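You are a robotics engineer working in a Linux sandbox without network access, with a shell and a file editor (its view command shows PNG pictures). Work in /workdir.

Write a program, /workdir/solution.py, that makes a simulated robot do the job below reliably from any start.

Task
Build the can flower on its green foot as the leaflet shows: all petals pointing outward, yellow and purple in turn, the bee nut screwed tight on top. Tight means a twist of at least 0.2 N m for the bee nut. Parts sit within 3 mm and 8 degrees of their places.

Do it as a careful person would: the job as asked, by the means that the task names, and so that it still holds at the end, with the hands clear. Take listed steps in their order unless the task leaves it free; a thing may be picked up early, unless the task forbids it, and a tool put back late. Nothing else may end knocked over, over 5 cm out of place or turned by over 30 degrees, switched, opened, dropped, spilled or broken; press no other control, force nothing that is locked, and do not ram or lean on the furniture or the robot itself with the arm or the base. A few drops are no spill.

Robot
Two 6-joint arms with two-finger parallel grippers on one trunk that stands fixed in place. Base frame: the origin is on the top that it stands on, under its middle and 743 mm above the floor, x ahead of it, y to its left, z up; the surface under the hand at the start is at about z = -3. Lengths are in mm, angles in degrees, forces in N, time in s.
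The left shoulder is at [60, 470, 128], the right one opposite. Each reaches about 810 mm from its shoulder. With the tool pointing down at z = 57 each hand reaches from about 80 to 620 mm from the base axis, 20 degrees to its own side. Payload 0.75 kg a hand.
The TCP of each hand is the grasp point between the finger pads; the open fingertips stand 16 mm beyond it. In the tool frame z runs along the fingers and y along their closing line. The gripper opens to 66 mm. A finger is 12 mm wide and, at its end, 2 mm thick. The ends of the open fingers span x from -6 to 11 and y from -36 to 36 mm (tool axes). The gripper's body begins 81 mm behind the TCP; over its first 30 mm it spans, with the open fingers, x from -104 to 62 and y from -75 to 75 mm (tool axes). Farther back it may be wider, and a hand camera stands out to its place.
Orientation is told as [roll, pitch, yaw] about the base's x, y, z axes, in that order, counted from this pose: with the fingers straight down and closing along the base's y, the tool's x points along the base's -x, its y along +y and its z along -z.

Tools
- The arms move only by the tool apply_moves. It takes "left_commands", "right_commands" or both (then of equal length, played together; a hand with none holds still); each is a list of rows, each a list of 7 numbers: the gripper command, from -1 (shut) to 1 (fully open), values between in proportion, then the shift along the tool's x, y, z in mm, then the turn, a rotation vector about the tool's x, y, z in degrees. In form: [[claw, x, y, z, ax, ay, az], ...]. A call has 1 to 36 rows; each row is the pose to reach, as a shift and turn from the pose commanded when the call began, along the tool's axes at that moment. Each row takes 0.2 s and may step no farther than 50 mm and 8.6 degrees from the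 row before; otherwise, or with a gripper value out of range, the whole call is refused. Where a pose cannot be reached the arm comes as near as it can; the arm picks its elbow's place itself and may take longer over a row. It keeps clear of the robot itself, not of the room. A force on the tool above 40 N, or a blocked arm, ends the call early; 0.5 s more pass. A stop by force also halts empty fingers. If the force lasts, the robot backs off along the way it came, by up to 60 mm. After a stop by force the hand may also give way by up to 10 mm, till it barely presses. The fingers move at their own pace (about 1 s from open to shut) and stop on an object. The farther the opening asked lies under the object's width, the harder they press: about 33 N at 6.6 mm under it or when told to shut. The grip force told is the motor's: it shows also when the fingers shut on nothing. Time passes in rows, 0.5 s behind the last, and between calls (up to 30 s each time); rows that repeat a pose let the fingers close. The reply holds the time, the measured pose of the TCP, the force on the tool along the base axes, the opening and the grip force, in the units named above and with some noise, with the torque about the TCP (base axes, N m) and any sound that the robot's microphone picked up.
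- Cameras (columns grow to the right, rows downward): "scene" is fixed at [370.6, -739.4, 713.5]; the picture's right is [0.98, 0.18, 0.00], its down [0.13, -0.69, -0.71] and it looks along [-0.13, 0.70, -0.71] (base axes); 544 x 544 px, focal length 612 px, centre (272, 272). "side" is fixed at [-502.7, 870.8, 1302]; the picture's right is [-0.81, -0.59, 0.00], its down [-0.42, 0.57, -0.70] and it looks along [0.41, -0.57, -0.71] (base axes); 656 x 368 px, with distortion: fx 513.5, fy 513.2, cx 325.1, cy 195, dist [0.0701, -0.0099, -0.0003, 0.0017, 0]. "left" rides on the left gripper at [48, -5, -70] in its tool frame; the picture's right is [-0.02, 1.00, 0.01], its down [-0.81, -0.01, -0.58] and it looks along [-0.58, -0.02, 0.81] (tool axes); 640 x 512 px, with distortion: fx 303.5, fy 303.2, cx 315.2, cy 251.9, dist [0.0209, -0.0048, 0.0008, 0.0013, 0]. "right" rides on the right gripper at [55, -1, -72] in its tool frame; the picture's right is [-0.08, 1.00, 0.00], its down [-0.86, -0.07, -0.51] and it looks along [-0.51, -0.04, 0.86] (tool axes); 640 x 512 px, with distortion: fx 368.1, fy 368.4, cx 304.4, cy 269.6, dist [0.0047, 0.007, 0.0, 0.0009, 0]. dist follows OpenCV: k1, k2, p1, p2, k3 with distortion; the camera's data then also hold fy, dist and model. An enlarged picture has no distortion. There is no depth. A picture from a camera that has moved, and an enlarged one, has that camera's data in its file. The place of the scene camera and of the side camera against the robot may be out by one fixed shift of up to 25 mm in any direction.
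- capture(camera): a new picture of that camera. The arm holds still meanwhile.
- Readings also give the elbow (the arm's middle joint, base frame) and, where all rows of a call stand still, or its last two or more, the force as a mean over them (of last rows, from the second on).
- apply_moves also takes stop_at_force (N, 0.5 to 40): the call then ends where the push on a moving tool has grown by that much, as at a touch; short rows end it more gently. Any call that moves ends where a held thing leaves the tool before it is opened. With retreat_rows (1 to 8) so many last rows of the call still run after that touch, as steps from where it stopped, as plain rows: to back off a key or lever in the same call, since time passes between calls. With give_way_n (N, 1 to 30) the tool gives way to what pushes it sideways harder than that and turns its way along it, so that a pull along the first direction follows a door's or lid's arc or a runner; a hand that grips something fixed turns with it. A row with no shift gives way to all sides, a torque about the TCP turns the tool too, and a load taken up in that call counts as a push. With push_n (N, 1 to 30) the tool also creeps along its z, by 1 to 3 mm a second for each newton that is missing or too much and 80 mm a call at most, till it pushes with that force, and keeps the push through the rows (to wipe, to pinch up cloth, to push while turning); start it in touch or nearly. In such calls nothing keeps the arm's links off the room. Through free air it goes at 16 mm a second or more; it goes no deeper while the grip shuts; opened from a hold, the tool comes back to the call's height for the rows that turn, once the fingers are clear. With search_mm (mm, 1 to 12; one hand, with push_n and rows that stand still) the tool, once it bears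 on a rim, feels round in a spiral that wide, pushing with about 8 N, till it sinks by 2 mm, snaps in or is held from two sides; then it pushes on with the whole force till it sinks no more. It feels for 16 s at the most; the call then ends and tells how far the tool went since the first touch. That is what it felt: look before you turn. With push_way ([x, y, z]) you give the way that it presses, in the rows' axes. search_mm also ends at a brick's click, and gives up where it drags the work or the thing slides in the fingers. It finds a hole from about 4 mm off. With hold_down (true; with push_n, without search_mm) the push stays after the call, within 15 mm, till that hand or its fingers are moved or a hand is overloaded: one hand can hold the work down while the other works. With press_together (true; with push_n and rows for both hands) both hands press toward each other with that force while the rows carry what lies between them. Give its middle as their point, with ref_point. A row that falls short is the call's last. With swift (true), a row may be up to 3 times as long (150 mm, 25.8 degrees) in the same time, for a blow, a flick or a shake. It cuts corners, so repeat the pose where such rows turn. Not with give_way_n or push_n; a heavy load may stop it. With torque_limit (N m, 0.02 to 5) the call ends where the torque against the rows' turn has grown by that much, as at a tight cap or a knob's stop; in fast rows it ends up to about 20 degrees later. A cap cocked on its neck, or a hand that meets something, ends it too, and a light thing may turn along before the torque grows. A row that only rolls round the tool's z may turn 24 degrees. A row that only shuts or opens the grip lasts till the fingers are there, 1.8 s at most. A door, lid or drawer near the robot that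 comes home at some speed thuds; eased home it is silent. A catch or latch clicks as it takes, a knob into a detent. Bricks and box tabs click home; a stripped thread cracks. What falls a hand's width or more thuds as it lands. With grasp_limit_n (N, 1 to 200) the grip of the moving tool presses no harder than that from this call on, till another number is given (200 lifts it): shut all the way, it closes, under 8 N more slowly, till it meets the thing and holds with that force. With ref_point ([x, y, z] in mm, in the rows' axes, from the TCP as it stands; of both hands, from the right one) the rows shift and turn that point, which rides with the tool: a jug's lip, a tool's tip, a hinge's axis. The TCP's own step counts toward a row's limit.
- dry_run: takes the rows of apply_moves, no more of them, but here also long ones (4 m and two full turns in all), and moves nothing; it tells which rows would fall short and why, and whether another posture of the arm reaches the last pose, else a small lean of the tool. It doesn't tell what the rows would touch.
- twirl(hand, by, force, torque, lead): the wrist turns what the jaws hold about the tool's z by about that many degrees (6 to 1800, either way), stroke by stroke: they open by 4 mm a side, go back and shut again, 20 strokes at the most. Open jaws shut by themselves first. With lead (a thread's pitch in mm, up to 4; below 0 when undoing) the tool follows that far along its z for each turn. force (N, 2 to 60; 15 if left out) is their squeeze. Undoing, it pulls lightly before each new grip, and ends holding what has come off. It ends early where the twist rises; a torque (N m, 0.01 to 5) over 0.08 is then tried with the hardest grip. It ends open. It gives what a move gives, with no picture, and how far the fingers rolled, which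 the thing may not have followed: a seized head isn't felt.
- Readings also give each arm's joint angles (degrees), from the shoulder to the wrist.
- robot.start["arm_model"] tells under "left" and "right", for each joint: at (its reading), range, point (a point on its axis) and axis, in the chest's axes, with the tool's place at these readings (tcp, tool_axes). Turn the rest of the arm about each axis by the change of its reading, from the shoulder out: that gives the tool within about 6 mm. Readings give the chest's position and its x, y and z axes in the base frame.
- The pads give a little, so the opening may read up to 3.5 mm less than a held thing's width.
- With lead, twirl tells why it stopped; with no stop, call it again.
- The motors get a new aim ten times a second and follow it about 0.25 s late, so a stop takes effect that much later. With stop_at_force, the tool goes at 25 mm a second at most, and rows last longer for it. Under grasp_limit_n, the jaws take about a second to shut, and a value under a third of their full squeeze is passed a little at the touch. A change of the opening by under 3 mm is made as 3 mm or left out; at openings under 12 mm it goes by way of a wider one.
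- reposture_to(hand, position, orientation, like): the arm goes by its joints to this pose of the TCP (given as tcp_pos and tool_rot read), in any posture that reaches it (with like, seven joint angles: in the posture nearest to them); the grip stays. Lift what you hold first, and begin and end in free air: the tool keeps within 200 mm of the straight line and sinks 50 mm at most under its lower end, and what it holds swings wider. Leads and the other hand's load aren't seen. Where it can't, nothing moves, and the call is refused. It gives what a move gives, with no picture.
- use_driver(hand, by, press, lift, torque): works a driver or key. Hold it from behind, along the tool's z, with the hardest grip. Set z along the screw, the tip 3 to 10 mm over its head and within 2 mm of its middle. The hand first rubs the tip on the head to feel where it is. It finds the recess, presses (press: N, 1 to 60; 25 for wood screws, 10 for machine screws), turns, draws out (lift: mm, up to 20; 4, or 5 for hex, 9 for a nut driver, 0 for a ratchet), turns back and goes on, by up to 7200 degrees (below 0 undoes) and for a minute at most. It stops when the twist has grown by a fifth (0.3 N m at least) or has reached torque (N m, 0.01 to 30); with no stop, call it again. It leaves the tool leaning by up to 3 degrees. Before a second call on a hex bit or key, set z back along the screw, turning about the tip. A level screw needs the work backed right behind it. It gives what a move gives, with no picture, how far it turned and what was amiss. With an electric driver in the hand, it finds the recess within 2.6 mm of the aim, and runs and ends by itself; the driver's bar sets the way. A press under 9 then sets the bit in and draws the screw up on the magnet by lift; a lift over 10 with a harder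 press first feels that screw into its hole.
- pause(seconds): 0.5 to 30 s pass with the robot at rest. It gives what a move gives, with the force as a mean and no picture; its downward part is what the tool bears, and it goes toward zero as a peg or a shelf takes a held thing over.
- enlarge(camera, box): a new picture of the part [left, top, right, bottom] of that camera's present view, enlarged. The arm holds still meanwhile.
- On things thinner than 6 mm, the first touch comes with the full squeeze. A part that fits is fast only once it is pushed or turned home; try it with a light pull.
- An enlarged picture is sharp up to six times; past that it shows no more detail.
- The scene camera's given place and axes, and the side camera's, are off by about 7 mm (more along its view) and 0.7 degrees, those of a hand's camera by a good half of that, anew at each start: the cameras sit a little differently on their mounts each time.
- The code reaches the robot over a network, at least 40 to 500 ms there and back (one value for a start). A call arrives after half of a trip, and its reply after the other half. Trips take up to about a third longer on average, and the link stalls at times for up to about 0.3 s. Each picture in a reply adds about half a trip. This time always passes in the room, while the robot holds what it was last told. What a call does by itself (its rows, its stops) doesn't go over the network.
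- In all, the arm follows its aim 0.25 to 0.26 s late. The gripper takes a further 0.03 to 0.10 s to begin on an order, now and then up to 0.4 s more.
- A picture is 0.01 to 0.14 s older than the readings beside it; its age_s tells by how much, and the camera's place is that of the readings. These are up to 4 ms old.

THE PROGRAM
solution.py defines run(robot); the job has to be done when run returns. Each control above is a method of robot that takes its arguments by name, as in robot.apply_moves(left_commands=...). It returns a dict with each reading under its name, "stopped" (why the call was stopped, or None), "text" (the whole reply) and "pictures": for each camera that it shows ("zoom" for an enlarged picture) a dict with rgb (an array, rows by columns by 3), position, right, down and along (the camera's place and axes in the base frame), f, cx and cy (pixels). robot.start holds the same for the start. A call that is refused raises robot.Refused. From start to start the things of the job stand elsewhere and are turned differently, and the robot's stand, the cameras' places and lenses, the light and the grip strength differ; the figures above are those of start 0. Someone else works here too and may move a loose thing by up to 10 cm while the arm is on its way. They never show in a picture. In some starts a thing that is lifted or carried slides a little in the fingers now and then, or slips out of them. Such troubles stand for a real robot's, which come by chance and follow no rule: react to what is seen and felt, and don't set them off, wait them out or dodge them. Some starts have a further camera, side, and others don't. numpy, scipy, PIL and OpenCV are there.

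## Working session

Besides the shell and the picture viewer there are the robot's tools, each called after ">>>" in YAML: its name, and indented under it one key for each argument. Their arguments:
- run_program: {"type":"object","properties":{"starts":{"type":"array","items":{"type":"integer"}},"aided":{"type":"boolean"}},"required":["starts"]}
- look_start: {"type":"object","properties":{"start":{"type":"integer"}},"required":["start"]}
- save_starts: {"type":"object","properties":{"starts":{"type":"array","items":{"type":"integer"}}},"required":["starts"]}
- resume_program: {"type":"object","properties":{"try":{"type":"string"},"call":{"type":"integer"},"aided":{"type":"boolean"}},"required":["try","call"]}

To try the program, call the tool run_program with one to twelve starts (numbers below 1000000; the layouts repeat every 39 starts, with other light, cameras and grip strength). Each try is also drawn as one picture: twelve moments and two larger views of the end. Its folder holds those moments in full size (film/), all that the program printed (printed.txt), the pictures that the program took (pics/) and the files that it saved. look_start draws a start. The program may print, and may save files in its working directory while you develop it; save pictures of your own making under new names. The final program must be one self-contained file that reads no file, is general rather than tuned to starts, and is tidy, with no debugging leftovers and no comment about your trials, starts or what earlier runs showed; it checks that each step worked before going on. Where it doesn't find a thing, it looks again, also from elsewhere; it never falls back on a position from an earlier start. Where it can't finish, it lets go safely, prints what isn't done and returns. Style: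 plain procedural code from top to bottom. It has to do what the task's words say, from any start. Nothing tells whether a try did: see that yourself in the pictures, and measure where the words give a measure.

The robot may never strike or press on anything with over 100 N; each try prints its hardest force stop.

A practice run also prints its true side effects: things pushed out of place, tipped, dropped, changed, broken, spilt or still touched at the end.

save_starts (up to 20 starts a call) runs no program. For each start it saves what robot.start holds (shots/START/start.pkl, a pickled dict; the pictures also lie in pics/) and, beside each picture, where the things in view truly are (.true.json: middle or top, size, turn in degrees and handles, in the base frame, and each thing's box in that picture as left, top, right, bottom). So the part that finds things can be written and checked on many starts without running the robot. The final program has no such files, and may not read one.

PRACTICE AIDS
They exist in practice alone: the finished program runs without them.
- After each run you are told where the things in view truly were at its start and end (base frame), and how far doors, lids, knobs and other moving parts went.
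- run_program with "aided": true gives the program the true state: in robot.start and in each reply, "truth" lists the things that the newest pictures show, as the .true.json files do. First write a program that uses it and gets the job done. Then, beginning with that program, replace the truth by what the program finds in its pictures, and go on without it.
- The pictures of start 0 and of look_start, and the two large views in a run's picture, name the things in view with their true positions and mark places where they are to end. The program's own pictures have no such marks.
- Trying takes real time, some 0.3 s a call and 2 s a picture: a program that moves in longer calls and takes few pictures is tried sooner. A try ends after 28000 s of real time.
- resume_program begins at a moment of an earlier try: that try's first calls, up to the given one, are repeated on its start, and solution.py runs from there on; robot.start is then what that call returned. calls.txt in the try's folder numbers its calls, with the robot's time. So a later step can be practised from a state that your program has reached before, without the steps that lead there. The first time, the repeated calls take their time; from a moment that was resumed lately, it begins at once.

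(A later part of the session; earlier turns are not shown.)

```bash
cd /workdir && cat src/80_handling.py src/85_nut.py
```

```text
# ---------------------------------------------------------------- taking parts, and putting them in their places

def lose(part):
    part["state"] = "lost"
    raise Setback(f"the {part['kind']} is not where it was")


def reach_for(hand, goal, depth):
    """Brings the open fingers down round a part, which stands in between them by this depth."""
    above = poised(hand, goal, FINGERTIP, 4.0)
    travel(hand, joints_for(hand, above @ shift(z=-depth - 18)), rest=0)
    for back, across in ((depth, 1.5), (0, 0.8)):
        glide(hand, above @ shift(z=-back), step=6)
        settle(hand, above @ shift(z=-back), FINGERTIP, across)
    for tolerance in (0.9, 1.1, 1.4, 1.4):
        if abs(dip(hand, goal, FINGERTIP)) < tolerance:
            break


def take_hold(hand, part, grasp, play=PLAY):
    ARMS[hand]["gap"] = grip_width(part["kind"]) + play
    reach_for(hand, part["pose"] @ grasp, 22 if part["kind"] == "bee" else 9)
    part["grasp"] = inv(part["pose"]) @ tool_pose(hand)
    part["grasp"] = part["grasp"] @ shift(y=moved(inv(part["grasp"]), moved(grasp, FINGERTIP))[1])
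    set_gap(hand, 0)


def has_slipped(hand):
    part = ARMS[hand]["load"]
    return not by_blade(part["grasp"]) and finger_gap(hand) < max(3.0, grip_width(part["kind"]) - 7)


def pick(hand, part, grasp):
    """Takes a loose part, if the grasp still suits it after a last look, lifts it, and sees how it is held."""
    kind, planned, cost = part["kind"], dict(part), start_costs(part, grasp[None], 0)[HANDS.index(hand), 0]
    ARMS[hand]["gap"] = max(LOOKING_GAP, grip_width(kind) + 2 * PLAY)
    if not go_and_look(hand, part["pose"] @ grasp, part):
        lose(part)
    if not same_part(part, planned, 8) or start_costs(part, grasp[None], 0)[HANDS.index(hand), 0] > cost + 3:
        return
    take_hold(hand, part, grasp)
    part["state"], ARMS[hand]["load"] = "held", part
    part.pop("seat", None)
    glide(hand, shift(z=20) @ tool_pose(hand), step=6)
    if has_slipped(hand) or not look_in_hand(hand):
        raise Setback(f"the {kind} is not held well")


def draw_back(hand, part, distance=25):
    """Opens the fingers a little and draws them back from a part."""
    tool, ARMS[hand]["load"] = tool_pose(hand), None
    set_gap(hand, grip_width(part["kind"]) + PLAY)
    attempt(glide, hand, tool @ shift(z=-distance), step=7, rest=0, free=False)


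def let_go(hand, part, state):
    """Leaves a part where it is. Tells the tool's pose at that."""
    tool = tool_pose(hand)
    part.update(state=state, pose=tool @ inv(part.pop("grasp")))
    draw_back(hand, part)
    return tool


def hand_over(hand, petal, place):
    """Holds a petal up by its blade or its tab, and lets the other hand take it by its knob."""
    kind, taker = petal["kind"], place["taker"]
    travel(hand, joints_for(hand, place["pose"] @ petal["grasp"]))
    if not look_in_hand(hand):
        raise Setback(f"the {kind} is not seen in the hand")
    holder, grasp, ARMS[taker]["gap"] = hand, petal["grasp"], LOOKING_GAP
    petal.update(state="loose", pose=tool_pose(hand) @ inv(grasp))
    try:
        for _ in range(2):
            move = plan(petal, [dict(goal, hands=[taker]) for goal in slot_goals(petal)], regrasp=False)
            if not move or not go_and_look(taker, petal["pose"] @ move["grasp"], petal):
                raise Setback(f"the {kind} cannot be handed over there")
        take_hold(taker, petal, move["grasp"], 2 * PLAY)
        if abs(finger_gap(taker) - grip_width(kind)) > 3.5:
            raise Setback(f"the other hand has missed the {kind}")
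        holder, grasp = taker, petal["grasp"]
    finally:
        petal.update(state="held", grasp=grasp)
        ARMS[holder]["load"] = petal
        draw_back(other(holder), petal, 45)
    petal["setbacks"] = 0
    look_in_hand(taker)


def put_down(hand, part, place):
    """Sets a part on the table for a new grasp."""
    goal = shift(z=place["rises"][0]) @ place["pose"] @ part["grasp"]
    travel(hand, joints_for(hand, shift(z=19) @ goal))
    look_in_hand(hand)
    goal = shift(z=place["rises"][0]) @ place["pose"] @ part["grasp"]
    above = poised(hand, goal, FINGERTIP, 8.0)
    glide(hand, above, step=6)
    settle(hand, above, FINGERTIP, 3.0)
    for rise in (2.5, 0.0, -1.5):
        short = dip(hand, shift(z=rise) @ goal, FINGERTIP, free=False)
        if short > 3 or short + rise < 1:
            break
    let_go(hand, part, "loose")
    part["pose"] = shift(z=-lowest_point(part)) @ part["pose"]


def set_aside(hand, tree):
    """Lays what the hand holds on a free spot, if need be just as it hangs in the fingers."""
    part = ARMS[hand]["load"]
    places = table_places(part, tree)
    for spot, yaw in itertools.product(free_spots(part, tree), range(0, 360, 60)):
        pose = turn("z", yaw) @ turn("y", 180) @ inv(part["grasp"])
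        lowest = min(moved(pose, SHAPES[part["kind"]]["hull"])[:, 2].min(), -FINGERTIP[2] - 2)
        places.append(dict(pose=shift(*spot, WORLD["table"] - lowest) @ pose, rises=(1.0, 20.0), cost=20.0))
    move = plan(part, places, regrasp=False)
    if not move:
        raise Setback(f"there is no place for the {part['kind']}")
    put_down(hand, part, move["place"])


def follow_anchor(part):
    """Lets the rest of the flower follow the pose of its foot or of one of its discs."""
    rings = [foot()] + stacked()
    heights = [0.0] + [seat_height(ring["level"]) + ring["rise"] for ring in rings[1:]]
    base = part["pose"][:3, 3] - UP * heights[[ring is part for ring in rings].index(True)]
    for ring, height in zip(rings, heights):
        ring["pose"] = frame(ring["pose"][:3, :3], base + UP * height)
    for petal in parts_that_are("built"):
        if "petal" in petal["kind"]:
            petal["pose"] = slot_pose(disc_for(petal), petal["slot"])


def find_flower(hand):
    """Looks for the flower round the place where it stood."""
    part = anchor()
    kind, known = part["kind"], part["pose"]
    rest = shift(z=-WORLD["table"]) @ known
    for joints in overviews(hand, known[:3, 3]):
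        travel(hand, joints)
        wide = take_picture(hand)
        for patch in patches(~grown(~grown(colour_mask(wide, part["colour"]), 6), 6), 1000)[:3]:
            place = on_level(wide, outline_of(patch), rest[2, 3] + 10).mean(0)
            guess = likely_poses(wide, kind, patch, place, turned_rests(kind, [rest]), 1)[0]
            part["pose"] = guess = twisted_like(kind, guess, known)
            follow_anchor(part)
            found = look_at(hand, part)
            part["pose"] = part["pose"] if found else known
            follow_anchor(part)
            if found:
                return True
    return False


def look_at_flower(hand, near, part, points=None):
    """Measures by its foot or a disc where the flower stands now, and how that disc is turned."""
    before = part["pose"]
    if not go_and_look(hand, near, part, points):
        raise Setback("the flower has been moved" if find_flower(hand) else "the flower is not seen")
    follow_anchor(part)
    if norm(six_of(inv(before) @ part["pose"]) * [1, 1, 1, 0, 0, 0.6]) > 8:
        raise Setback("the flower has been moved")


def look_at_rod(hand, near):
    """Measures where the flower stands now, and then from close by where the tip of its rod is."""
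    look_at_flower(hand, near, anchor())
    tip = dict(kind="tip", pose=shift(*rod_top()))
    travel(hand, close_views(hand, near, foot(), circle(4, 0, 12) + rod_top())[0])
    picture = zoom_on(hand, part_cloud(tip), 6.0)
    sighting = fit_pose(picture, "tip", tip["pose"], screens_in(picture, rod_top(), foot()), 3.0, (2.0, 0.1))
    if sighting["score"] > 0.6:
        top = on_level(picture, pixels(picture, sighting["local"][:3, 3]), rod_top()[2] - WORLD["table"])[0]
        ray = top - camera_of(picture)[:3, 3]
        doubt = np.eye(2) + 5 * np.outer(ray[:2], ray[:2]) / ray[2] ** 2
        foot()["pose"] = shift(*np.linalg.solve(doubt, (top - rod_top())[:2])) @ foot()["pose"]
        follow_anchor(foot())


def approach(hand, part, pose):
    """Carries a part to just over a pose, and sees there how it is held."""
    before = part["grasp"]
    for rise, aside in ((0, 0), (20, 20), (20, -20), (30, 0), (60, 0)):
        view = shift(z=16 + rise) @ pose @ before @ shift(y=aside)
        if not rise or joint_room(joints_for(hand, view)) > 0 and clearances(hand, [view], obstacles())[0] > 3:
            travel(hand, joints_for(hand, view), rest=1)
            if look_in_hand(hand):
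                break
    else:
        raise Setback(f"the {part['kind']} is not seen in the hand")
    if norm(six_of(inv(before) @ part["grasp"]) * [1, 1, 1, 0.4, 0.4, 0.4]) > 4:
        raise Setback(f"the {part['kind']} has slid in the fingers")


def hover(hand, part, pose, lead):
    """Poises the held part's leading point over where a pose puts it. After some misses it tries a little aside."""
    tries = len(part["failed"])
    pose = shift(*circle(1.0 * (tries > 2 and tries % 2), 0, 1, 60 * tries)[0]) @ pose
    point = moved(inv(part["grasp"]), lead)
    above = poised(hand, pose @ part["grasp"], point, 7.0)
    glide(hand, above, step=2.5)
    settle(hand, above, point, 0.5)
    return pose @ part["grasp"], point


def enter(hand, part, pose, lead):
    """Lowers the held part's leading point into the mouth where a pose puts it."""
    mouth, point = hover(hand, part, pose, lead)
    if all(dip(hand, shift(z=-depth) @ mouth, point, free=False) > depth - 3 for depth in (4.5, 6.0)):
        glide(hand, shift(z=14) @ mouth, step=5)
        raise Setback(f"the {part['kind']} did not go in")


def thread(hand, part, place):
    """Slides a part down the rod, as far as the hand can follow it."""
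    over_rod = shift(z=place["rises"][-1] - 10) @ place["pose"] @ part["grasp"]
    look_at_rod(hand, over_rod)
    seat = frame(place["pose"][:3, :3], foot()["pose"][:3, 3] + UP * seat_height(place["level"]))
    mouth = frame(seat[:3, :3], rod_top())
    approach(hand, part, mouth)
    enter(hand, part, mouth, np.zeros(3))
    tree, rise = obstacles(), 0.0
    while rise < place["rises"][0] and ease(hand, [shift(z=rise) @ seat @ part["grasp"]], finger_gap(hand) + PLAY, tree)[0] < 0.5:
        rise += 2
    glide(hand, shift(z=rise) @ seat @ part["grasp"], step=7, free=False)
    part["level"] = place["level"]
    near, part["pose"] = let_go(hand, part, "built"), seat
    confirm(hand, part, near)


def plant(hand, petal, place):
    """Pushes a petal's tab into a slot of its disc."""
    disc = disc_for(petal)
    rim = moved(disc["pose"], circle(SLOT_RADIUS[disc["kind"]] + 6, PLATE_HEIGHT + 1, 18))
    look_at_flower(hand, place["pose"] @ petal["grasp"], disc, np.vstack([rim, moved(place["pose"], circle(6, 1, 10))]))
    tab = SHAPES[petal["kind"]]["hull"][:, 2].min()
    approach(hand, petal, shift(z=-tab) @ aligned(slot_pose(disc, place["slot"]), UP + disc["pose"][:3, 2]))
    look_past_fingers(hand, disc)
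    seat = aligned(slot_pose(disc, place["slot"]), UP + disc["pose"][:3, 2])
    enter(hand, petal, shift(z=-tab) @ seat, UP * tab)
    glide(hand, shift(z=-0.7) @ seat @ petal["grasp"], step=3, free=False)
    look_in_hand(hand)
    goal, point = seat @ petal["grasp"], moved(inv(petal["grasp"]), UP * tab)
    for least in (1.0, 2.5):
        if least < miss_of(hand, goal, point)[2] < 6:
            dip(hand, shift(z=-1.5) @ goal, point, free=False)
    miss = miss_of(hand, goal, point)
    if norm(miss[:2]) > 5 or miss[2] > 3.5:
        glide(hand, shift(z=18) @ tool_pose(hand), step=5)
        raise Setback(f"the {petal['kind']} has missed its slot")
    true_up(hand, disc)
    petal["slot"] = place["slot"]
    near = let_go(hand, petal, "built")
    follow_anchor(disc)
    confirm(hand, petal, near)


def true_up(hand, disc):
    """Turns a disc that has crept round the rod back, by the petal that the hand holds in it."""
    swing, hold = wrap(disc_yaw(disc["kind"]) - bearing(disc["pose"][:3, 0]), 60), inv(disc["pose"]) @ tool_pose(hand)
    count = round(abs(swing) / 8)
    for _ in range(count):
        turned = disc["pose"] @ turn("z", swing / count)
        if roomy(hand, [turned @ hold, turned @ hold @ shift(z=-25)], finger_gap(hand), obstacles()).all():
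            glide(hand, turned @ hold, step=1, free=False)
            disc["pose"] = turned


def confirm(hand, part, near):
    """Looks whether a part sits in its place on the flower. If not, it is booked as loose or as lost."""
    seat, ARMS[hand]["gap"] = part["pose"], LOOKING_GAP
    allowed = [4, 2, 7] if "petal" in part["kind"] else [8, 80, 15]
    for joints in close_views(hand, near, part):
        travel(hand, joints)
        if look_at(hand, part):
            error = six_of(inv(seat) @ part["pose"])
            if np.less([norm(error[:2]), abs(error[2]), norm(error[3:5])], allowed).all():
                part["checked"] = len(parts_that_are("built"))
                return
    part.update(state="lost" if part["pose"] is seat else "loose", seat=seat)
    look_at_flower(hand, over_flower(hand), anchor())
    raise Setback(f"the {part['kind']} is not seen in its place")


def nearer_hand():
    return min(HANDS, key=lambda hand: norm(rod_top() - ARMS[hand]["shoulder"]))


def over_flower(hand):
    """A tool pose from which the camera looks down on the flower."""
    return shift(*rod_top()) @ turn("z", bearing(rod_top() - ARMS[hand]["shoulder"])) @ turn("y", 160) @ turn("z", 150)


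def inspect(petals):
    """Looks whether these petals, all of one disc, still sit in their slots."""
    hand = nearer_hand()
    ARMS[hand]["gap"] = FULL_GAP
    look_at_flower(hand, over_flower(hand), anchor(), np.vstack([part_cloud(petal)[::20] for petal in petals]))
    for petal in petals:
        confirm(hand, petal, over_flower(hand))


# ---------------------------------------------------------------- the bee nut

NUT_HEIGHT, NUT_GAP, BEE_WIDTH, PITCH = 12.0, 36.0, 20.5, 1.0
FIRST_PRESS, FULL_PRESS = 12.0, 24.0
# Twists in N m as the wrist reads them. That counts its friction too, so it has to show twice what is asked.
SEATED, TIGHT = 0.12, 0.40


def upright_grasp(height):
    return shift(z=height * WORLD["scale"]) @ grasp_of(0, *LEANS[0])


def stroke_for(hand, grasp, top):
    """The longest run of yaws, clockwise, through which the hand can turn the nut on a rod with this top."""
    yaws, tree, free = np.arange(0, -720, -10), obstacles(), True
    for rise in (14, -9):
        tools = np.array([shift(*top + UP * rise) @ turn("z", yaw) @ grasp for yaw in yaws])
        free &= roomy(hand, tools, NUT_GAP, tree)
    free[1:] &= np.abs(np.diff(joints_for(hand, tools), axis=0)).max(1) < 30
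    return max((run[1:] for run in np.split(yaws, np.flatnonzero(~free))), key=len)


def turning_hands(top, least, height=GRIPS["bee"][1]):
    """The hands that can turn the nut by at least so many tens of degrees in one stroke."""
    return [hand for hand in HANDS if len(stroke_for(hand, upright_grasp(height), top)) >= least]


def nut_can_be_turned(top):
    return bool(turning_hands(top, 19, height=30))


def foot_move():
    """A short, free slide of the foot to where the nut can be turned, if there is one."""
    others = cKDTree(np.vstack([WORLD["fixed"], *map(part_cloud, parts_that_are("loose"))])[:, :2], balanced_tree=False)
    pose, toward = foot()["pose"], bearing(ARMS[nearer_hand()]["shoulder"] - rod_top())
    least = min(others.query(pose[:2, 3])[0] - 2, 62)
    for distance, aside in itertools.product(range(20, 141, 15), (0, -25, 25, -50, 50)):
        way = circle(distance, 0, 1, toward + aside)[0]
        if others.query(between(pose[:3, 3], pose[:3, 3] + way, 5)[:, :2])[0].min() > least \
                and nut_can_be_turned(rod_top() + way - 10 * unit(way)):
            return plan(dict(foot()), [dict(pose=shift(*way) @ pose, rises=(0.0,), cost=0.0)], regrasp=False)
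    return None


def slide_foot(hand, grasp, place):
    """Draws the foot, which is too heavy to lift, over the table by its rod."""
    ARMS[hand]["gap"] = LOOKING_GAP
    look_at_flower(hand, foot()["pose"] @ grasp, foot())
    take_hold(hand, foot(), grasp)
    goal = shift(*(place["pose"] - foot()["pose"])[:2, 3]) @ tool_pose(hand)
    try:
        glide(hand, goal, step=3, free=False)
        glide(hand, shift(*-np.clip(miss_of(hand, goal, FINGERTIP)[:2], -25, 25)) @ goal, step=3, free=False)
    finally:
        let_go(hand, foot(), "built")
    foot()["pose"] = levelled("foot", foot()["pose"])
    look_at_flower(hand, foot()["pose"] @ grasp, foot())


def screw(hand, start, angles, force, point=FINGERTIP):
    """Turns a tool pose clockwise by these angles about a point of the tool, which bears down with a force in N.

    Tells the twist that this takes at the end.
    """
    axis = shift(*moved(start, point))
    path = joints_for(hand, [axis @ shift(z=-PITCH * angle / 360) @ turn("z", -angle) @ inv(axis) @ start for angle in angles])
    heights = np.array([moved(pose_at(hand, path[0] + step), point)[2] for step in np.eye(7, 6)])
    bearing_down = np.degrees(heights[6] - heights[:6]) / 1000 / STIFFNESS
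    follow(hand, path + np.outer(force, bearing_down), rest=0, free=False, swift=True)
    return LINK["last"][hand + "_ft_torque"][2]


def start_nut(hand, bee):
    """Sets the nut on the rod and turns it till it has caught, which a light pull tells."""
    yaws = stroke_for(hand, bee["grasp"], rod_top())
    if len(yaws) < 10:
        raise Setback("there is no room to turn the nut")
    look_at_rod(hand, shift(*rod_top()) @ turn("z", yaws[0]) @ bee["grasp"])
    approach(hand, bee, shift(*rod_top()) @ turn("z", yaws[0]))
    mouth, point = hover(hand, bee, shift(*rod_top()) @ turn("z", yaws[0]), np.zeros(3))
    for depth in (1.5, 3.5):
        dip(hand, shift(z=-depth) @ mouth, point, free=False)
    start, angles = tool_pose(hand), yaws[0] - yaws
    screw(hand, start, angles, 2.0, point)
    if dip(hand, shift(z=4) @ tool_pose(hand), point, free=False) > -2.6 or miss_of(hand, mouth, point)[2] > 2:
        screw(hand, start, angles[::-2], 0.0, point)
        glide(hand, shift(z=14) @ tool_pose(hand), step=5)
        raise Setback("the nut has not caught")
    bee.update(state="built", level=len(stacked()), pose=aligned(tool_pose(hand) @ inv(bee.pop("grasp")), UP))
    bee["rise"], ARMS[hand]["load"] = (bee["pose"] - foot()["pose"])[2, 3] - seat_height(bee["level"]), None
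    set_gap(hand, NUT_GAP)
    glide(hand, shift(z=30) @ tool_pose(hand), rest=0)


def look_at_nut(hand, bee):
    """Measures where the nut is on the rod, and so where the flower stands."""
    seen = look_at(hand, bee, 6.0) and bee["pose"][2, 2] > 0.999
    if seen:
        bee["rise"] = (bee["pose"] - foot()["pose"])[2, 3] - seat_height(bee["level"])
        follow_anchor(bee)
    return seen


def grip_nut(hand, bee, yaw, grasp):
    """Shuts the fingers, which stand open round the nut, on it."""
    goal = shift(*bee["pose"][:3, 3]) @ turn("z", yaw) @ grasp
    glide(hand, goal, step=4)
    settle(hand, goal, FINGERTIP, 0.7)
    if abs(miss_of(hand, goal, FINGERTIP)[2]) > 1.5:
        dip(hand, goal, FINGERTIP)
    set_gap(hand, 0)


def run_nut_down(hand, bee, yaws, grasp):
    """Turns the nut by its rim, stroke by stroke, till it meets the domed bead."""
    for _ in range(3600 // (yaws[0] - yaws[-1])):
        grip_nut(hand, bee, yaws[0], grasp)
        start, angles = tool_pose(hand), yaws[0] - yaws[1::2]
        for piece in np.array_split(angles, 1 if bee["rise"] > 3 else len(angles) // 3):
            seated = screw(hand, start, piece, 0.5) > SEATED
            if seated:
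                break
        set_gap(hand, NUT_GAP)
        screw(hand, start, np.linspace(piece[-1], 0, piece[-1] // 20 + 2), 0.0)
        if not look_at_nut(hand, bee):
            raise Setback("the nut is not seen")
        if seated and bee["rise"] < 3.5:
            return


def tighten(hand, bee, yaws):
    """Twists the nut home by its bee. The fingertips bear on its top, which keeps the foot from turning along."""
    grasp = upright_grasp(NUT_HEIGHT + 3)
    for yaw in yaws[:-9:6]:
        grip_nut(hand, bee, yaw, grasp)
        if finger_gap(hand) < BEE_WIDTH * WORLD["scale"]:
            set_gap(hand, finger_gap(hand) + 4)
            dip(hand, shift(z=-6) @ tool_pose(hand), FINGERTIP, free=False)
            set_gap(hand, 0)
            start, press = tool_pose(hand), FIRST_PRESS
            screw(hand, start, np.zeros(5), np.linspace(1, press, 5))
            for angle in range(6, 91, 6):
                press += 2 * (max(press, LINK["last"][hand + "_ft_force"][2]) < FULL_PRESS)
                bee["twist"] = max(bee["twist"], screw(hand, start, [angle - 3, angle], press))
                if bee["twist"] >= TIGHT or finger_gap(hand) > BEE_WIDTH * WORLD["scale"] + 1:
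                    break
            return
        set_gap(hand, NUT_GAP)


def screw_nut(bee):
    """Screws the nut, which has caught, down and tight."""
    grasp = upright_grasp(GRIPS["bee"][1])
    hand = max(HANDS, key=lambda hand: len(stroke_for(hand, grasp, rod_top())) - norm(tool_pose(hand)[:3, 3] - rod_top()) / 80)
    yaws = stroke_for(hand, grasp, rod_top())
    if len(yaws) < 10:
        raise Setback("there is no room to turn the nut")
    ARMS[hand]["gap"] = NUT_GAP
    travel(hand, joints_for(hand, shift(*bee["pose"][:3, 3] + 30 * UP) @ turn("z", yaws[0]) @ grasp))
    if not look_at_nut(hand, bee):
        look_at_flower(hand, tool_pose(hand), anchor())
        if not go_and_look(hand, tool_pose(hand), bee) or bee["pose"][2, 2] < 0.999:
            lose(bee)
        raise Setback("the nut is not seen well")
    settle(hand, shift(*bee["pose"][:3, 3] + 30 * UP) @ turn("z", yaws[0]) @ grasp, FINGERTIP, 1.5)
    try:
        run_nut_down(hand, bee, yaws, grasp)
        tighten(hand, bee, yaws)
    finally:
        set_gap(hand, NUT_GAP)
        glide(hand, shift(z=35) @ tool_pose(hand), step=7)
    look_at_nut(hand, bee)
```

```bash
cd /workdir && cat src/60_survey.py src/70_planning.py
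```

```text
# ---------------------------------------------------------------- looking over the table, and calibrating

SURVEY = np.array([[75, -40, 130, -5, 35, -160], [65, 10, 65, -30, 80, -150], [60, -15, 95, -25, 110, -85],
                   [45, 30, 35, 25, 105, 130], [30, -10, 105, 10, 40, 120], [-25, -40, 120, 35, 115, 45],
                   [20, -5, 90, -40, 95, -65], [15, -40, 120, -30, 65, -155]], float)
SURVEYS = [[(hand, np.clip(joints + change, LOWEST, HIGHEST)) for hand, joints in itertools.product(HANDS, SURVEY)]
           for change in (0, [12, -4, 0, 0, 0, 40], [-12, -4, 0, 0, 0, -40])]
PATCH_AREAS = {"foot": (2500, 11000), "bead": (130, 650), "leaves": (200, 2300), "large disc": (2200, 7500),
               "small disc": (1600, 5500), "large petal": (20, 2600), "small petal": (20, 1800),
               "dome": (250, 1000), "bee": (50, 1000)}


def same_part(a, b, reach):
    if (a["kind"], a["colour"]) != (b["kind"], b["colour"]) or norm(middle_of(a) - middle_of(b)) > reach:
        return False
    return norm(six_of(inv(a["pose"]) @ twisted_like(b["kind"], b["pose"], a["pose"]))[3:]) < 22


def twisted_like(kind, pose, model):
    """Of the poses that look the same as this one, the one that is turned most like the model."""
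    relative, period = pose[:3, :3].T @ model[:3, :3], SHAPES[kind]["period"]
    twist = np.degrees(np.arctan2(relative[1, 0] - relative[0, 1], relative[0, 0] + relative[1, 1]))
    return pose @ turn("z", twist - wrap(twist, period) if period else twist)


def leeway(hand):
    """How far off, in mm, this hand's camera may still place a thing."""
    views = {sighting["joints"].round().tobytes() for sighting in WORLD["sightings"] if sighting["hand"] == hand}
    return (50, 40, 22, 12)[min(len(views), 3)]


def refind(picture, part):
    """Looks for a known part at or near its place."""
    kind, colour, rest = part["kind"], part["colour"], shift(z=-WORLD["table"]) @ part["pose"]
    twists = (0,) if not SHAPES[kind]["period"] else (0, -5, 5)
    poses = likely_poses(picture, kind, colour_mask(picture, colour), middle_of(part),
                         [turn("z", twist) @ rest for twist in twists], 1)
    sighting = best_fit(picture, kind, colour, poses + [part["pose"]], part)
    return sighting if sighting and same_part(part, sighting, max(15, leeway(picture["hand"]))) else None


def recognise(picture, kind, colour, patch, thorough, part=None, level=0.0):
    """The sighting of a part that makes this patch and lies at this height over the table, if there is one."""
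    place = on_level(picture, outline_of(patch), level + 10).mean(0)
    rests = shift(z=level) @ ways_to_lie(kind, thorough)
    poses = likely_poses(picture, kind, patch, place, rests, 8 if thorough else 4)
    doubt, least = leeway(picture["hand"]), 0.4 if WORLD["surveyed"] else 0.55
    sighting = best_fit(picture, kind, colour, poses, part, slack=(doubt * 0.7, 10.0))
    return sighting if sighting and sighting["shown"] > least and abs(lowest_point(sighting) - level - 5) < doubt else None


def lowest_point(part):
    return moved(part["pose"], SHAPES[part["kind"]]["hull"])[:, 2].min() - WORLD["table"]


def parts_in(picture, outline, thorough=False):
    """Sightings of the parts within an outline on the table."""
    region, place = covered(picture, [outline]), outline.mean(0)
    per_mm = picture["focal"] / moved(inv(camera_of(picture)), place)[2]
    known = parts_that_are("loose", "built")
    found = [refind(picture, part) for part in known
             if part["state"] == "loose" and norm((middle_of(part) - place)[:2]) < spread(outline) + 10]
    found = [sighting for sighting in found if sighting]
    for kind, colour in wanted() if WORLD["surveyed"] else KIT:
        free = ~grown(parts_mask(picture, found + known * WORLD["surveyed"]), 5)
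        if kind == "spacer":
            places = patches(region & free, 250 * per_mm ** 2)[:1] if not found else []
        else:
            least, most = np.array(PATCH_AREAS[kind]) * per_mm ** 2
            places = [patch for patch in patches(~grown(~grown(colour_mask(picture, colour), 3), 3) & free, least)
                      if patch.sum() < most and region[patch].mean() > 0.4][:2]
        for patch in places:
            sighting = recognise(picture, kind, colour, patch, False)
            sighting = sighting or thorough and recognise(picture, kind, colour, patch, True)
            if sighting and all(norm(middle_of(sighting) - middle_of(earlier)) > 8 for earlier in found):
                found.append(sighting)
    return found


def wanted():
    """The kinds and colours of which parts are still missing."""
    have = [(part["kind"], part["colour"]) for part in WORLD["parts"] if part["state"] != "lost"]
    return [sort for sort, count in KIT.items() if have.count(sort) < count]


def sighted_pose(sighting, scale=None):
    local = sighting["local"]
    return camera_of(sighting) @ frame(local[:3, :3], local[:3, 3] * (scale or WORLD["scale"]) / sighting["scale"])


def group_sightings():
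    """Makes a part of each group of sightings that agree."""
    WORLD["parts"] = []
    for sighting in sorted(WORLD["sightings"], key=lambda sighting: -sighting["score"]):
        sighting["pose"] = sighted_pose(sighting)
        near = [part for part in WORLD["parts"] if same_part(
            part, sighting, 8 + max(leeway(sighting["hand"]), leeway(part["sightings"][0]["hand"])))]
        if near:
            min(near, key=lambda part: norm(middle_of(part) - middle_of(sighting)))["sightings"].append(sighting)
        else:
            WORLD["parts"].append(new_part(sighting))


def new_part(sighting):
    return dict(kind=sighting["kind"], colour=sighting["colour"], pose=sighting["pose"], state="loose",
                sightings=[sighting], failed=[], setbacks=0, removals=0, slot=None, effort=0.0, rise=0.0, twist=0.0, checked=0)


def resting_errors(kind, pose, table):
    """How far a part that stands upright is from standing level on the table, in units of what is usual."""
    rest = SHAPES[kind]["rests"]["on its tab" if kind == "small petal" else "upright"]
    if angle_between(pose[2, :3], rest[2, :3]) > 12:
        return np.zeros(3)
    usual = [1.0, 1.5, 0.5] if "petal" in kind else [0.1, 0.1, 0.2]
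    return np.r_[np.degrees(pose[2, :2] - rest[2, :2]), pose[2, 3] - rest[2, 3] - table] / usual


def sighting_weights(sighting):
    local, radius = sighting["local"], SHAPES[sighting["kind"]]["radius"]
    ray = local[:3, 3] @ local[:3, :3] * (0.001 + 0.06 / radius)
    floor = np.diag([0.2, 0.2, 0.2, 0.2, 0.2, 0.15 if SHAPES[sighting["kind"]]["period"] else 1000]) ** 2
    floor[:3, :3] += np.outer(ray, ray)
    return np.linalg.cholesky(inv(sighting["doubt"] + floor)).T


def fingertip_shape():
    """The edges round the tips of the open fingers, in the tool frame."""
    edges = []
    for side in (-1, 1):
        rim = FINGERTIP + [0, side * FULL_GAP / 2, 0] + np.array(
            [[-7.5, 0.56 * side, -8], [-5.1, 0, 0], [5.1, 0, 0], [8.05, 0.56 * side, -8]])
        edges += [edge_samples(np.linspace(a, b, 12)[2:-2], unit(b - a), UP, -UP, True) for a, b in zip(rim, rim[1:])]
    return dict(edges=np.vstack(edges), planes=[], middle=FINGERTIP, radius=35.0)


def sight_fingers(picture):
    """Finds how a camera sits on its hand from where it sees the open fingertips."""
    arm = ARMS[picture["hand"]]
    for depth in (-8, 0, 8):
        sighting = dict(pose=camera_of(picture) @ shift(z=depth) @ inv(arm["told_mount"]))
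        for reach in (9, 1):
            sighting = fit_pose(picture, "fingertips", sighting["pose"], reach=reach, slack=(6.0, 0.01))
        if sighting["score"] > max(arm["finger_score"], 0.7):
            arm.update(finger_score=sighting["score"], sighted_mount=inv(sighting["local"]))


def apply_calibration(values):
    for hand, (offsets, slip) in zip(HANDS, values[:24].reshape(2, 2, 6)):
        ARMS[hand].update(offsets=offsets, mount=nudge(slip) @ ARMS[hand]["sighted_mount"])
    WORLD["table"] = values[24]


def calibration_errors(values, changes):
    """For each part, how far its sightings are from its pose, and its pose from resting on the table."""
    apply_calibration(values)
    errors = []
    for part, change in zip(WORLD["parts"], changes):
        pose = part["pose"] @ nudge(change)
        rows = [np.r_[resting_errors(part["kind"], pose, values[24]), 0, 0, 0]]
        for sighting in part["sightings"]:
            seen = sighted_pose(sighting, values[25] / 100)
            rows.append(sighting["weights"] @ six_of(inv(seen) @ twisted_like(part["kind"], pose, seen)))
        errors += rows
    return np.array(errors)


def calibrate(rounds=2):
    """Solves for the joints' offsets, the cameras' mounts, the table's height, the parts' size and their poses."""
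    usual = np.r_[np.zeros(24), -4, 96.5]
    slips = [0.15 if ARMS[hand]["finger_score"] else 4.0 for hand in HANDS]
    spreads = np.r_[np.ravel([[2, 1, 1, 4, 2, 4, slip, slip, slip, 0.4, 0.4, 0.4] for slip in slips]), 6, 3]
    values = WORLD.get("calibration", usual)
    group_sightings()
    parts = WORLD["parts"]
    owners = np.repeat(range(len(parts)), [1 + len(part["sightings"]) for part in parts])
    still = np.zeros((len(parts), 6))
    for tolerance in np.geomspace(40, 3, rounds) if parts else ():
        errors = calibration_errors(values, still)
        slopes = np.zeros((len(errors), 6, 26 + still.size))
        for i, step in enumerate(np.eye(26) / 100):
            slopes[:, :, i] = (calibration_errors(values + step, still) - errors) * 100
        for i, step in enumerate(np.eye(6) / 100):
            slopes[range(len(errors)), :, 26 + 6 * owners + i] = (calibration_errors(values, still + step) - errors) * 100
        stiffness = np.r_[spreads, np.full(still.size, 100)] ** -2.0
        step = np.zeros(len(stiffness))
        for width in np.geomspace(5 * tolerance, 3, 4):
            weights = 1 / np.hypot(1, norm(errors + slopes @ step, axis=1) / width)
            rows, rest = (slopes * weights[:, None, None]).reshape(-1, len(step)), (errors * weights[:, None]).ravel()
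            step = np.linalg.solve(rows.T @ rows + np.diag(stiffness),
                                   stiffness * np.r_[usual - values, still.ravel()] - rows.T @ rest)
        values = values + step[:26]
        for part, change in zip(parts, step[26:].reshape(-1, 6)):
            part["pose"] = part["pose"] @ nudge(change)
    WORLD["calibration"] = values
    apply_calibration(values)
    build_shapes(values[25] / 100)


def known_at(outline):
    """The known part that fills this outline, if there is one."""
    for part in parts_that_are("loose", "built"):
        if cKDTree(part_cloud(part)[:, :2]).query(outline[:, :2])[0].max() < (6 if WORLD["surveyed"] else 22):
            return part
    return None


def look_round(hand, thorough=False):
    """Takes a wide picture and a close one of each thing in it that is new or helps to calibrate."""
    wide = take_picture(hand)
    learn_cast(wide)
    outlines = []
    for outline in spots_in(wide):
        if all(norm(outline.mean(0) - earlier.mean(0)) > 0.75 * spread(earlier) for earlier in outlines):
            outlines.append(outline)
    eye = camera_of(wide)[:3, 3]
    outlines = [(outline, known_at(outline)) for outline in outlines if norm(outline.mean(0) - eye) < 560]
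    new = [outline for outline, part in outlines if not part
           and (thorough or sum(norm(outline.mean(0) - place) < 15 for place in WORLD["blanks"]) < 2)]
    known = sorted(((outline, part) for outline, part in outlines if part and not WORLD["surveyed"]),
                   key=lambda pair: 12 * len(pair[1]["sightings"]) - min(SHAPES[pair[1]["kind"]]["radius"], 45))
    sightings = []
    for outline in new + [outline for outline, _ in known[:5]]:
        found = parts_in(zoom_on(hand, outline, 14 if spread(outline) > 14 else 45), outline, thorough)
        sightings += [sighting for sighting in found if not any(same_part(sighting, seen, 8) for seen in sightings)]
        if not found:
            WORLD["blanks"].append(outline.mean(0))
    return wide, sightings


def survey_from(hand, joints, views):
    if clearances(hand, [pose_at(hand, joints)], obstacles())[0] > 9:
        travel(hand, joints)
        wide, sightings = look_round(hand, thorough=len(views) >= len(SURVEYS[0]))
        views.append(wide)
        sight_fingers(wide)
        WORLD["sightings"] += [dict(sighting, weights=sighting_weights(sighting)) for sighting in sightings]
        if sightings:
            calibrate()


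def evidence(sightings):
    """How strongly sightings speak for a part; more than 1 will do."""
    return sum(((sighting["score"] - 0.5) / 0.18) ** 2 for sighting in sightings)


def survey():
    """Looks over the table with both hands till all parts are found, and calibrates the arms on them."""
    views = []
    for looks in SURVEYS:
        for hand, joints in looks:
            attempt(survey_from, hand, joints, views)
        calibrate(rounds=3)
        ranked = sorted(WORLD["parts"], key=lambda part: -evidence(part["sightings"]))
        ranked = [part for part in ranked if -6 < lowest_point(part) < 25 and evidence(part["sightings"]) > 1]
        WORLD["parts"] = [part for sort, count in KIT.items()
                          for part in [part for part in ranked if sort == (part["kind"], part["colour"])][:count]]
        map_table(views)
        if not wanted():
            break
    WORLD["surveyed"] = True


def draw_in(hand):
    """Folds an arm and parks it, before anything is known of the table."""
    start = read_joints(hand)
    folded = np.r_[start[0], PARKED[1:]]
    follow(hand, swing_path(hand, start, folded) + swing_path(hand, folded, PARKED), swift=True)


def begin(robot):
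    set_up_arms(robot)
    WORLD.clear()
    WORLD.update(table=-4.0, parts=[], sightings=[], blanks=[], missed=[], sought=[], fixed=robot_cloud(), surveyed=False)
    build_shapes(0.965)
    SHAPES["fingertips"] = fingertip_shape()
    for hand in HANDS:
        attempt(draw_in, hand)


# ---------------------------------------------------------------- choosing grasps, and places to take a new grasp

# For each kind: the width at which it is gripped, and the height of the fingertips on it.
GRIPS = {"bead": (18, 14), "leaves": (15.9, 4.5), "large disc": (20, 14.5), "spacer": (20, 5.5), "dome": (28, 3.6),
         "small disc": (20, 14.5), "bee": (26, 4.5), "large petal": (11.8, 3.5), "small petal": (11.8, 3.5),
         "foot": (5.8, 62)}
# Leans of the tool from a part's axis, each with how far the fingertips' lower corner stays short of that axis.
LEANS = ((0, 5.1), (8, 4.6), (16, 3.8), (25, 3.0), (35, 2.2), (45, 1.5), (42, 3.3), (54, 1.9), (65, 0.4), (78, -1.7))
PLAY = 8.0
REGRASP_COST = 7.0


def grip_width(kind):
    return GRIPS[kind][0] * WORLD["scale"]


def grasp_of(azimuth, lean, short):
    """The tool's pose in a part's frame, with the fingertips' lower corners beside its origin."""
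< truncated lines 298-322 >
...z=1.6) @ by_tab, 2.0))
    if azimuth % 180 == 0 and abs(lean) < 40:
        widest = BLADE_ROOT @ shift(0.6 * BLADE_LENGTH[kind])
        grasps += [(widest @ turn("x", edge) @ grasp, 2.5 + (lean / 32) ** 2) for edge in (-90, 90)]
    return grasps


def by_blade(grasp):
    return norm(moved(grasp, FINGERTIP)[:2]) > 20


def grasps_for(kind):
    """The grasps of a kind of part, and how awkward each is."""
    grasps, scale = [], WORLD["scale"]
    for azimuth, (lean, short) in itertools.product(range(0, 360, 15), [*LEANS, *np.multiply(LEANS[1:], [-1, 1])]):
        grasp, cost = grasp_of(azimuth, lean, short), (lean / 32) ** 2
        if "petal" in kind:
            grasps += petal_grasps(kind, azimuth, lean, short)
        elif (40 if kind == "foot" else 0) <= abs(lean) < 60 and (kind != "leaves" or abs(wrap(azimuth, 180)) <= 30):
            grasps.append((shift(z=GRIPS[kind][1] * scale) @ grasp, cost))
            if kind in ("dome", "leaves") and abs(lean) > 30:
                grasps.append((shift(z=7) @ turn("x", 180) @ grasp, 2.0))
    if "side" in SHAPES[kind]["rests"]:
        waist = shift(z=SHAPES[kind]["corners"][0][:, 2].max() / 2)
        grasps += [(waist @ turn("z", azimuth) @ turn("y", angle) @ shift(*3 * UP - FINGERTIP), 2.0)
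                   for azimuth, angle in itertools.product(range(0, 360, 15), (-90, -72, -54, 54, 72, 90))]
    return np.array([grasp for grasp, _ in grasps]), np.array([cost for _, cost in grasps])


def tool_ways(place, grasps):
    """The tool poses that are passed on the way to and from a place, for each grasp."""
    tools = place["pose"] @ grasps
    ways = [shift(z=rise) @ tools for rise in place["rises"]]
    return ways + [ways[0] @ shift(z=-25)]


def reach_costs(place, grasps):
    """For each hand and grasp, how hard it is to reach a place; endless where it cannot be done."""
    costs = np.full((len(HANDS), len(grasps)), np.inf)
    fitting = (place["pose"] @ grasps)[:, 2, 2] < (-0.995 if place.get("upright") else -0.15)
    if "taker" in place:
        tips = grasps[:, :3, :3] @ FINGERTIP + grasps[:, :3, 3]
        fitting &= (tips[:, 0] > 20) & (grasps[:, 0, 2] < 0.2) | (tips[:, 2] < 0)
    for hand in place.get("hands", HANDS) if fitting.any() else ():
        joints = np.array([joints_for(hand, tools) for tools in tool_ways(place, grasps[fitting])])
        room = np.where(np.ptp(joints, axis=0).max(1) < 70, joint_room(joints).min(0), 0)
        costs[HANDS.index(hand), fitting] = np.where(room > 3, place["cost"] + np.maximum(16 - room, 0) / 8, np.inf)
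        if "slot" in place:
            costs[HANDS.index(hand)] += 3 * behind_rod(hand, shift(z=26) @ place["pose"], grasps)
    return costs


def behind_rod(hand, pose, grasps):
    """With which grasps the rod stands between the hand's camera and a part in this pose."""
    local = inv(foot()["pose"]) @ pose
    return behind((local @ grasps @ ARMS[hand]["mount"])[:, :3, 3], local[:3, 3], SHAPES["foot"]["planes"][1], 4.0)


def with_crowding(costs, place, grasps, gap, tree, least=0.6):
    """The costs of the grasps at a place, raised by how close to things they bring the arm."""
    rooms = np.where(np.isfinite(costs), 2.0, 0.0)
    for room, hand in zip(rooms, HANDS):
        for tools in tool_ways(place, grasps):
            if (room > least).any():
                room[room > least] = np.minimum(room[room > least], ease(hand, tools[room > least], gap, tree))
    return costs + np.where(rooms > least, 4 * np.maximum(1.6 - rooms, 0) ** 2, np.inf)


def free_spots(part, tree):
    """Some roomy spots on the table, apart from each other and not far from the part and the foot."""
    cells = GRID[::4, ::4].reshape(-1, 2)
    cells = cells[(cells[:, 0] > 90) & (cells[:, 0] < 480) & (np.abs(cells[:, 1]) < 600)]
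    room = cKDTree(tree.data[:, :2], balanced_tree=False).query(cells)[0] - SHAPES[part["kind"]]["radius"]
    detour = norm(cells - part["pose"][:2, 3], axis=1) + norm(cells - foot()["pose"][:2, 3], axis=1)
    spots = []
    for i in np.argsort(detour / 25 - np.minimum(room, 35)):
        if room[i] > 8 and len(spots) < 7 and all(norm(cells[i] - spot) > 100 for spot in spots):
            spots.append(cells[i])
    return spots


def table_places(part, tree):
    """The poses in which a part may be put down for a new grasp. An upright small petal easily falls over."""
    shape = SHAPES[part["kind"]]
    rests = [rest for name, rest in shape["rests"].items()
             if name != "on its tab" and rest[2, 2] > part["pose"][2, 2] - 0.6]
    places = []
    for spot, rest, yaw in itertools.product(free_spots(part, tree), rests, range(0, 360, 30)):
        pose = turn("z", yaw) @ rest
        pose = shift(*spot - moved(pose, shape["middle"])[:2], WORLD["table"]) @ pose
        places.append(dict(pose=pose, rises=(0.0, 20.0), cost=4.0 * (part["kind"] == "small petal" and rest[2, 2] > 0.5)))
        if part["pose"][2, 2] < -0.5 and abs(rest[2, 2]) < 0.5:
            places.append(dict(pose=pose, rises=(6.5, 20.0), cost=1.0))
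    return places


def cheapest_chain(start, goals, stops, own):
    """The cheapest way from the start to a goal, by way of three stops at most.

    Gives its cost, the first grasp, and the places after the start, the goals being numbered before the stops.
    """
    values, choices = [goals.min(0)], [goals.argmin(0)]
    onward = []
    for _ in range(3 if len(stops) else 0):
        leaving = stops + own + values[-1]
        arriving = stops + leaving.min(1, keepdims=True) + REGRASP_COST
        onward.append(leaving.argmin(1))
        values.append(arriving.min(0))
        choices.append(arriving.argmin(0))
    totals = start + np.array(values)
    level, first = np.unravel_index(totals.argmin(), totals.shape)
    chain, grasp = [], first
    for step in range(level, 0, -1):
        chain.append(len(goals) + choices[step][grasp])
        grasp = onward[step - 1][choices[step][grasp]]
    return totals.min(), first, chain + [choices[0][grasp]]


def start_costs(part, grasps, own, added=()):
    """For each hand and grasp, how hard it is to have the part so now. The last grasp is the present one."""
    if part["state"] == "held":
        costs = np.full((len(HANDS), len(grasps)), np.inf)
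        costs[[ARMS[hand]["load"] is part for hand in HANDS], -1] = 0
        return costs
    place = dict(pose=part["pose"], rises=(max(0.3 - lowest_point(part), 0), 16.0), cost=0.0)
    costs = reach_costs(place, grasps) + own + failure_costs(part, place, grasps)
    least = max(0.6 - 0.04 * part["setbacks"], 0.1)
    return with_crowding(costs, place, grasps, grip_width(part["kind"]) + PLAY, obstacles(part, added), least)


def failure_costs(part, place, grasps):
    """Makes tool poses dearer that are like those with which something went wrong."""
    costs, tools = np.zeros((len(HANDS), len(grasps))), place["pose"] @ grasps
    for hand, failed in part["failed"]:
        alike = np.einsum("kij,ij->k", tools[:, :3, :3], failed[:3, :3]) > 2.75
        costs[HANDS.index(hand)] += 2.5 * alike * (norm(tools[:, :3, 3] - failed[:3, 3], axis=1) < 16)
    return costs


def plan(part, goals, regrasp=True):
    """The next move toward one of the goals: its cost, hand, grasp and place; None if there is no way."""
    grasps, own = grasps_for(part["kind"])
    grasps, own = np.concatenate([grasps, [part.get("grasp", grasps[0])]]), np.r_[own, np.inf]
    tree, gap = obstacles(part), grip_width(part["kind"]) + PLAY
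    start = start_costs(part, grasps, own).ravel()
    places, costs, checked, total = [], [], set(), np.inf
    for more in (lambda: goals, lambda: table_places(part, tree))[:1 + regrasp]:
        if total > start.min() + REGRASP_COST + 1 or not places:
            places += more()
            costs += [reach_costs(place, grasps) + failure_costs(part, place, grasps) for place in places[len(costs):]]
        while goals:
            table = np.reshape(costs, (len(costs), -1))
            total, first, chain = cheapest_chain(start, table[:len(goals)], table[len(goals):], np.tile(own, 2))
            if total == np.inf or checked.issuperset(chain):
                break
            for i in set(chain) - checked:
                costs[i] = with_crowding(costs[i], places[i], grasps, gap, tree, 0.1 if part["state"] == "held" else 0.6)
                checked.add(i)
    if total == np.inf:
        return None
    return dict(cost=total, hand=HANDS[first // len(grasps)], grasp=grasps[first % len(grasps)],
                place=places[chain[0]], steps=len(chain))


def rough_move(part):
    """A grasp from any side at which the open fingers pass a part, as a last resort to get it out of a corner."""
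    kind, pose = part["kind"], part["pose"]
    point = middle_of(part) if "side" in SHAPES[kind]["rests"] else moved(pose, UP * (GRIPS[kind][1] + 1.5))
    tools = np.array([shift(*point + UP * rise) @ turn("z", azimuth) @ turn("x", skew) @ grasp_of(0, way * lean, short)
                      for rise, azimuth, skew, way, (lean, short)
                      in itertools.product((-2.5, 0.5), range(0, 360, 15), (0, -16, 16, -32, 32), (-1, 1), LEANS[::2])])
    tools = tools[ease(HANDS[0], tools, grip_width(kind) + PLAY, cKDTree(part_cloud(part))) > 0.8]
    costs = start_costs(part, inv(pose) @ tools, 6 * (tools[:, :3, 1] @ pose[:3, 2]) ** 2)
    if not np.isfinite(costs).any():
        return None
    hand, best = np.unravel_index(costs.argmin(), costs.shape)
    return dict(cost=costs.min(), hand=HANDS[hand], grasp=inv(pose) @ tools[best], place={}, steps=0)


# ---------------------------------------------------------------- the flower, as it stands and as it is to be

SEAT_HEIGHT, PLATE_HEIGHT = 18.4, 10.0
SLOT_RADIUS = {"large disc": 34.0, "small disc": 28.0}
LONGEST_SLIDE = 36.0


def foot():
    return parts_that_are("built", kind="foot")[0]


def disc_for(petal):
    return next(part for part in parts_that_are("built") if PETAL_OF.get(part["kind"]) == petal["kind"])


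def stacked():
    """The parts on the rod, from the lowest up."""
    return sorted((part for part in parts_that_are("built") if part["kind"] in STACK), key=lambda part: part["level"])


def anchor():
    """The part by which the flower is best located: its highest disc, or its foot."""
    return ([foot()] + [part for part in stacked() if part["kind"] in PETAL_OF])[-1]


def rod_top():
    return moved(foot()["pose"], UP * SHAPES["foot"]["height"])


def seat_height(level):
    return SEAT_HEIGHT * WORLD["scale"] + sum(SHAPES[kind]["height"] for kind in STACK[:level])


def disc_yaw(kind):
    """How a disc is to be turned: two large petals lie over the leaves, and the small petals between the large."""
    guide, offset = ("leaves", 0) if kind == "large disc" else ("large disc", 30)
    return bearing(parts_that_are("built", kind=guide)[0]["pose"][:3, 0]) + offset


def rod_goals(level):
    """The poses in which a part may sit on the rod."""
    kind, seat = STACK[level], foot()["pose"][:3, 3] + UP * seat_height(level)
    yaws = disc_yaw(kind) + np.arange(0, 360, 60) if kind in PETAL_OF else np.arange(0, 360, 15)
    top = rod_top()[2] - seat[2]
    rises = np.linspace(np.clip(top - 90, 0, LONGEST_SLIDE) + 10 * (kind == "leaves"), top + 8, 3)
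    hands = turning_hands(rod_top(), 12) if kind == "bee" else HANDS
    return [dict(pose=shift(*seat) @ turn("z", yaw), rises=rises, cost=0.0, level=level, upright=kind == "bee", hands=hands)
            for yaw in yaws]


def slot_pose(disc, number):
    return disc["pose"] @ turn("z", 60 * number) @ shift(*WORLD["scale"] * np.r_[SLOT_RADIUS[disc["kind"]], 0, PLATE_HEIGHT])


def slot_goals(petal):
    """The empty slots that may take a petal, its own being the cheapest. The large petals' colours take turns."""
    planted = parts_that_are("built", kind=petal["kind"])
    numbers = set(range(6)) - {earlier["slot"] for earlier in planted}
    for earlier in planted if petal["kind"] == "large petal" else ():
        numbers = {number for number in numbers if (number - earlier["slot"]) % 2 == (petal["colour"] != earlier["colour"])}
    return [dict(pose=slot_pose(disc_for(petal), number), rises=(1.0, 18.0), cost=2.5 * (number != petal["slot"]), slot=number)
            for number in sorted(numbers)]


def meeting_places(petal):
    """Poses in the air in which one hand may offer a petal, for the other to take it by its knob and plant it."""
    grasps, own = grasps_for(petal["kind"])
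    grasps, tree, gap = grasps[own < 0.3], obstacles(petal), grip_width(petal["kind"]) + PLAY
    planting = np.min([with_crowding(reach_costs(goal, grasps), goal, grasps, gap, tree) for goal in slot_goals(petal)], 0)
    spots = [np.array([x, y, WORLD["table"] + 80]) for x in (150, 260, 370) for y in range(-220, 221, 110)]
    places = []
    for spot, taker, (tilt, aside), spin in itertools.product(spots, HANDS, ((40, 0), (68, -40), (68, 40)), range(0, 360, 30)):
        pose = shift(*spot) @ turn("z", bearing(ARMS[taker]["shoulder"] - spot) + aside) @ turn("y", tilt) @ turn("z", spin)
        if norm((spot - rod_top())[:2]) > 150 and tree.query(part_cloud(dict(petal, pose=pose))[::20])[0].min() > 20:
            place = dict(pose=pose, rises=(0.0, 16.0), cost=2.0, hands=[taker])
            cost = np.sort(with_crowding(reach_costs(place, grasps) + planting, place, grasps, gap, tree, 1.5), None)[3]
            places += [dict(place, cost=cost, hands=[other(taker)], taker=taker)] if cost < np.inf else []
    return places


def share_out_slots(petals):
    """Gives each of these loose petals an empty slot, so that all are easy to plant, and notes how hard that is."""
    kind, tree, ends = petals[0]["kind"], obstacles(), {}
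    grasps, own = grasps_for(kind)
    table = np.full((len(petals), 6), 1000.0)
    for row, petal in zip(table, petals):
        start = np.minimum(start_costs(petal, grasps, own), 100)
        for goal in slot_goals(petal):
            if goal["slot"] not in ends:
                costs = reach_costs(dict(goal, cost=0.0), grasps)
                ends[goal["slot"]] = with_crowding(costs, goal, grasps, grip_width(kind) + PLAY, tree)
            row[goal["slot"]] = min((start + ends[goal["slot"]]).min() - start.min(), 2 * REGRASP_COST)
    for i, number in zip(*linear_sum_assignment(table)):
        petals[i].update(slot=number, effort=table[i, number])


def flower_to_come(level):
    """Points on all that may stand out from the rod once it is filled up to this level."""
    clouds = []
    for below, kind in enumerate(STACK[:level]):
        pose = shift(*foot()["pose"][:3, 3] + UP * seat_height(below))
        for yaw in range(0, 180, 20) if kind == "leaves" else [0]:
            clouds.append(part_cloud(dict(kind=kind, pose=pose @ turn("z", yaw))))
        if kind in PETAL_OF:
            clouds += [part_cloud(dict(kind=PETAL_OF[kind], pose=slot_pose(dict(kind=kind, pose=pose), number / 3)))
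                       for number in range(18)]
    return clouds
```

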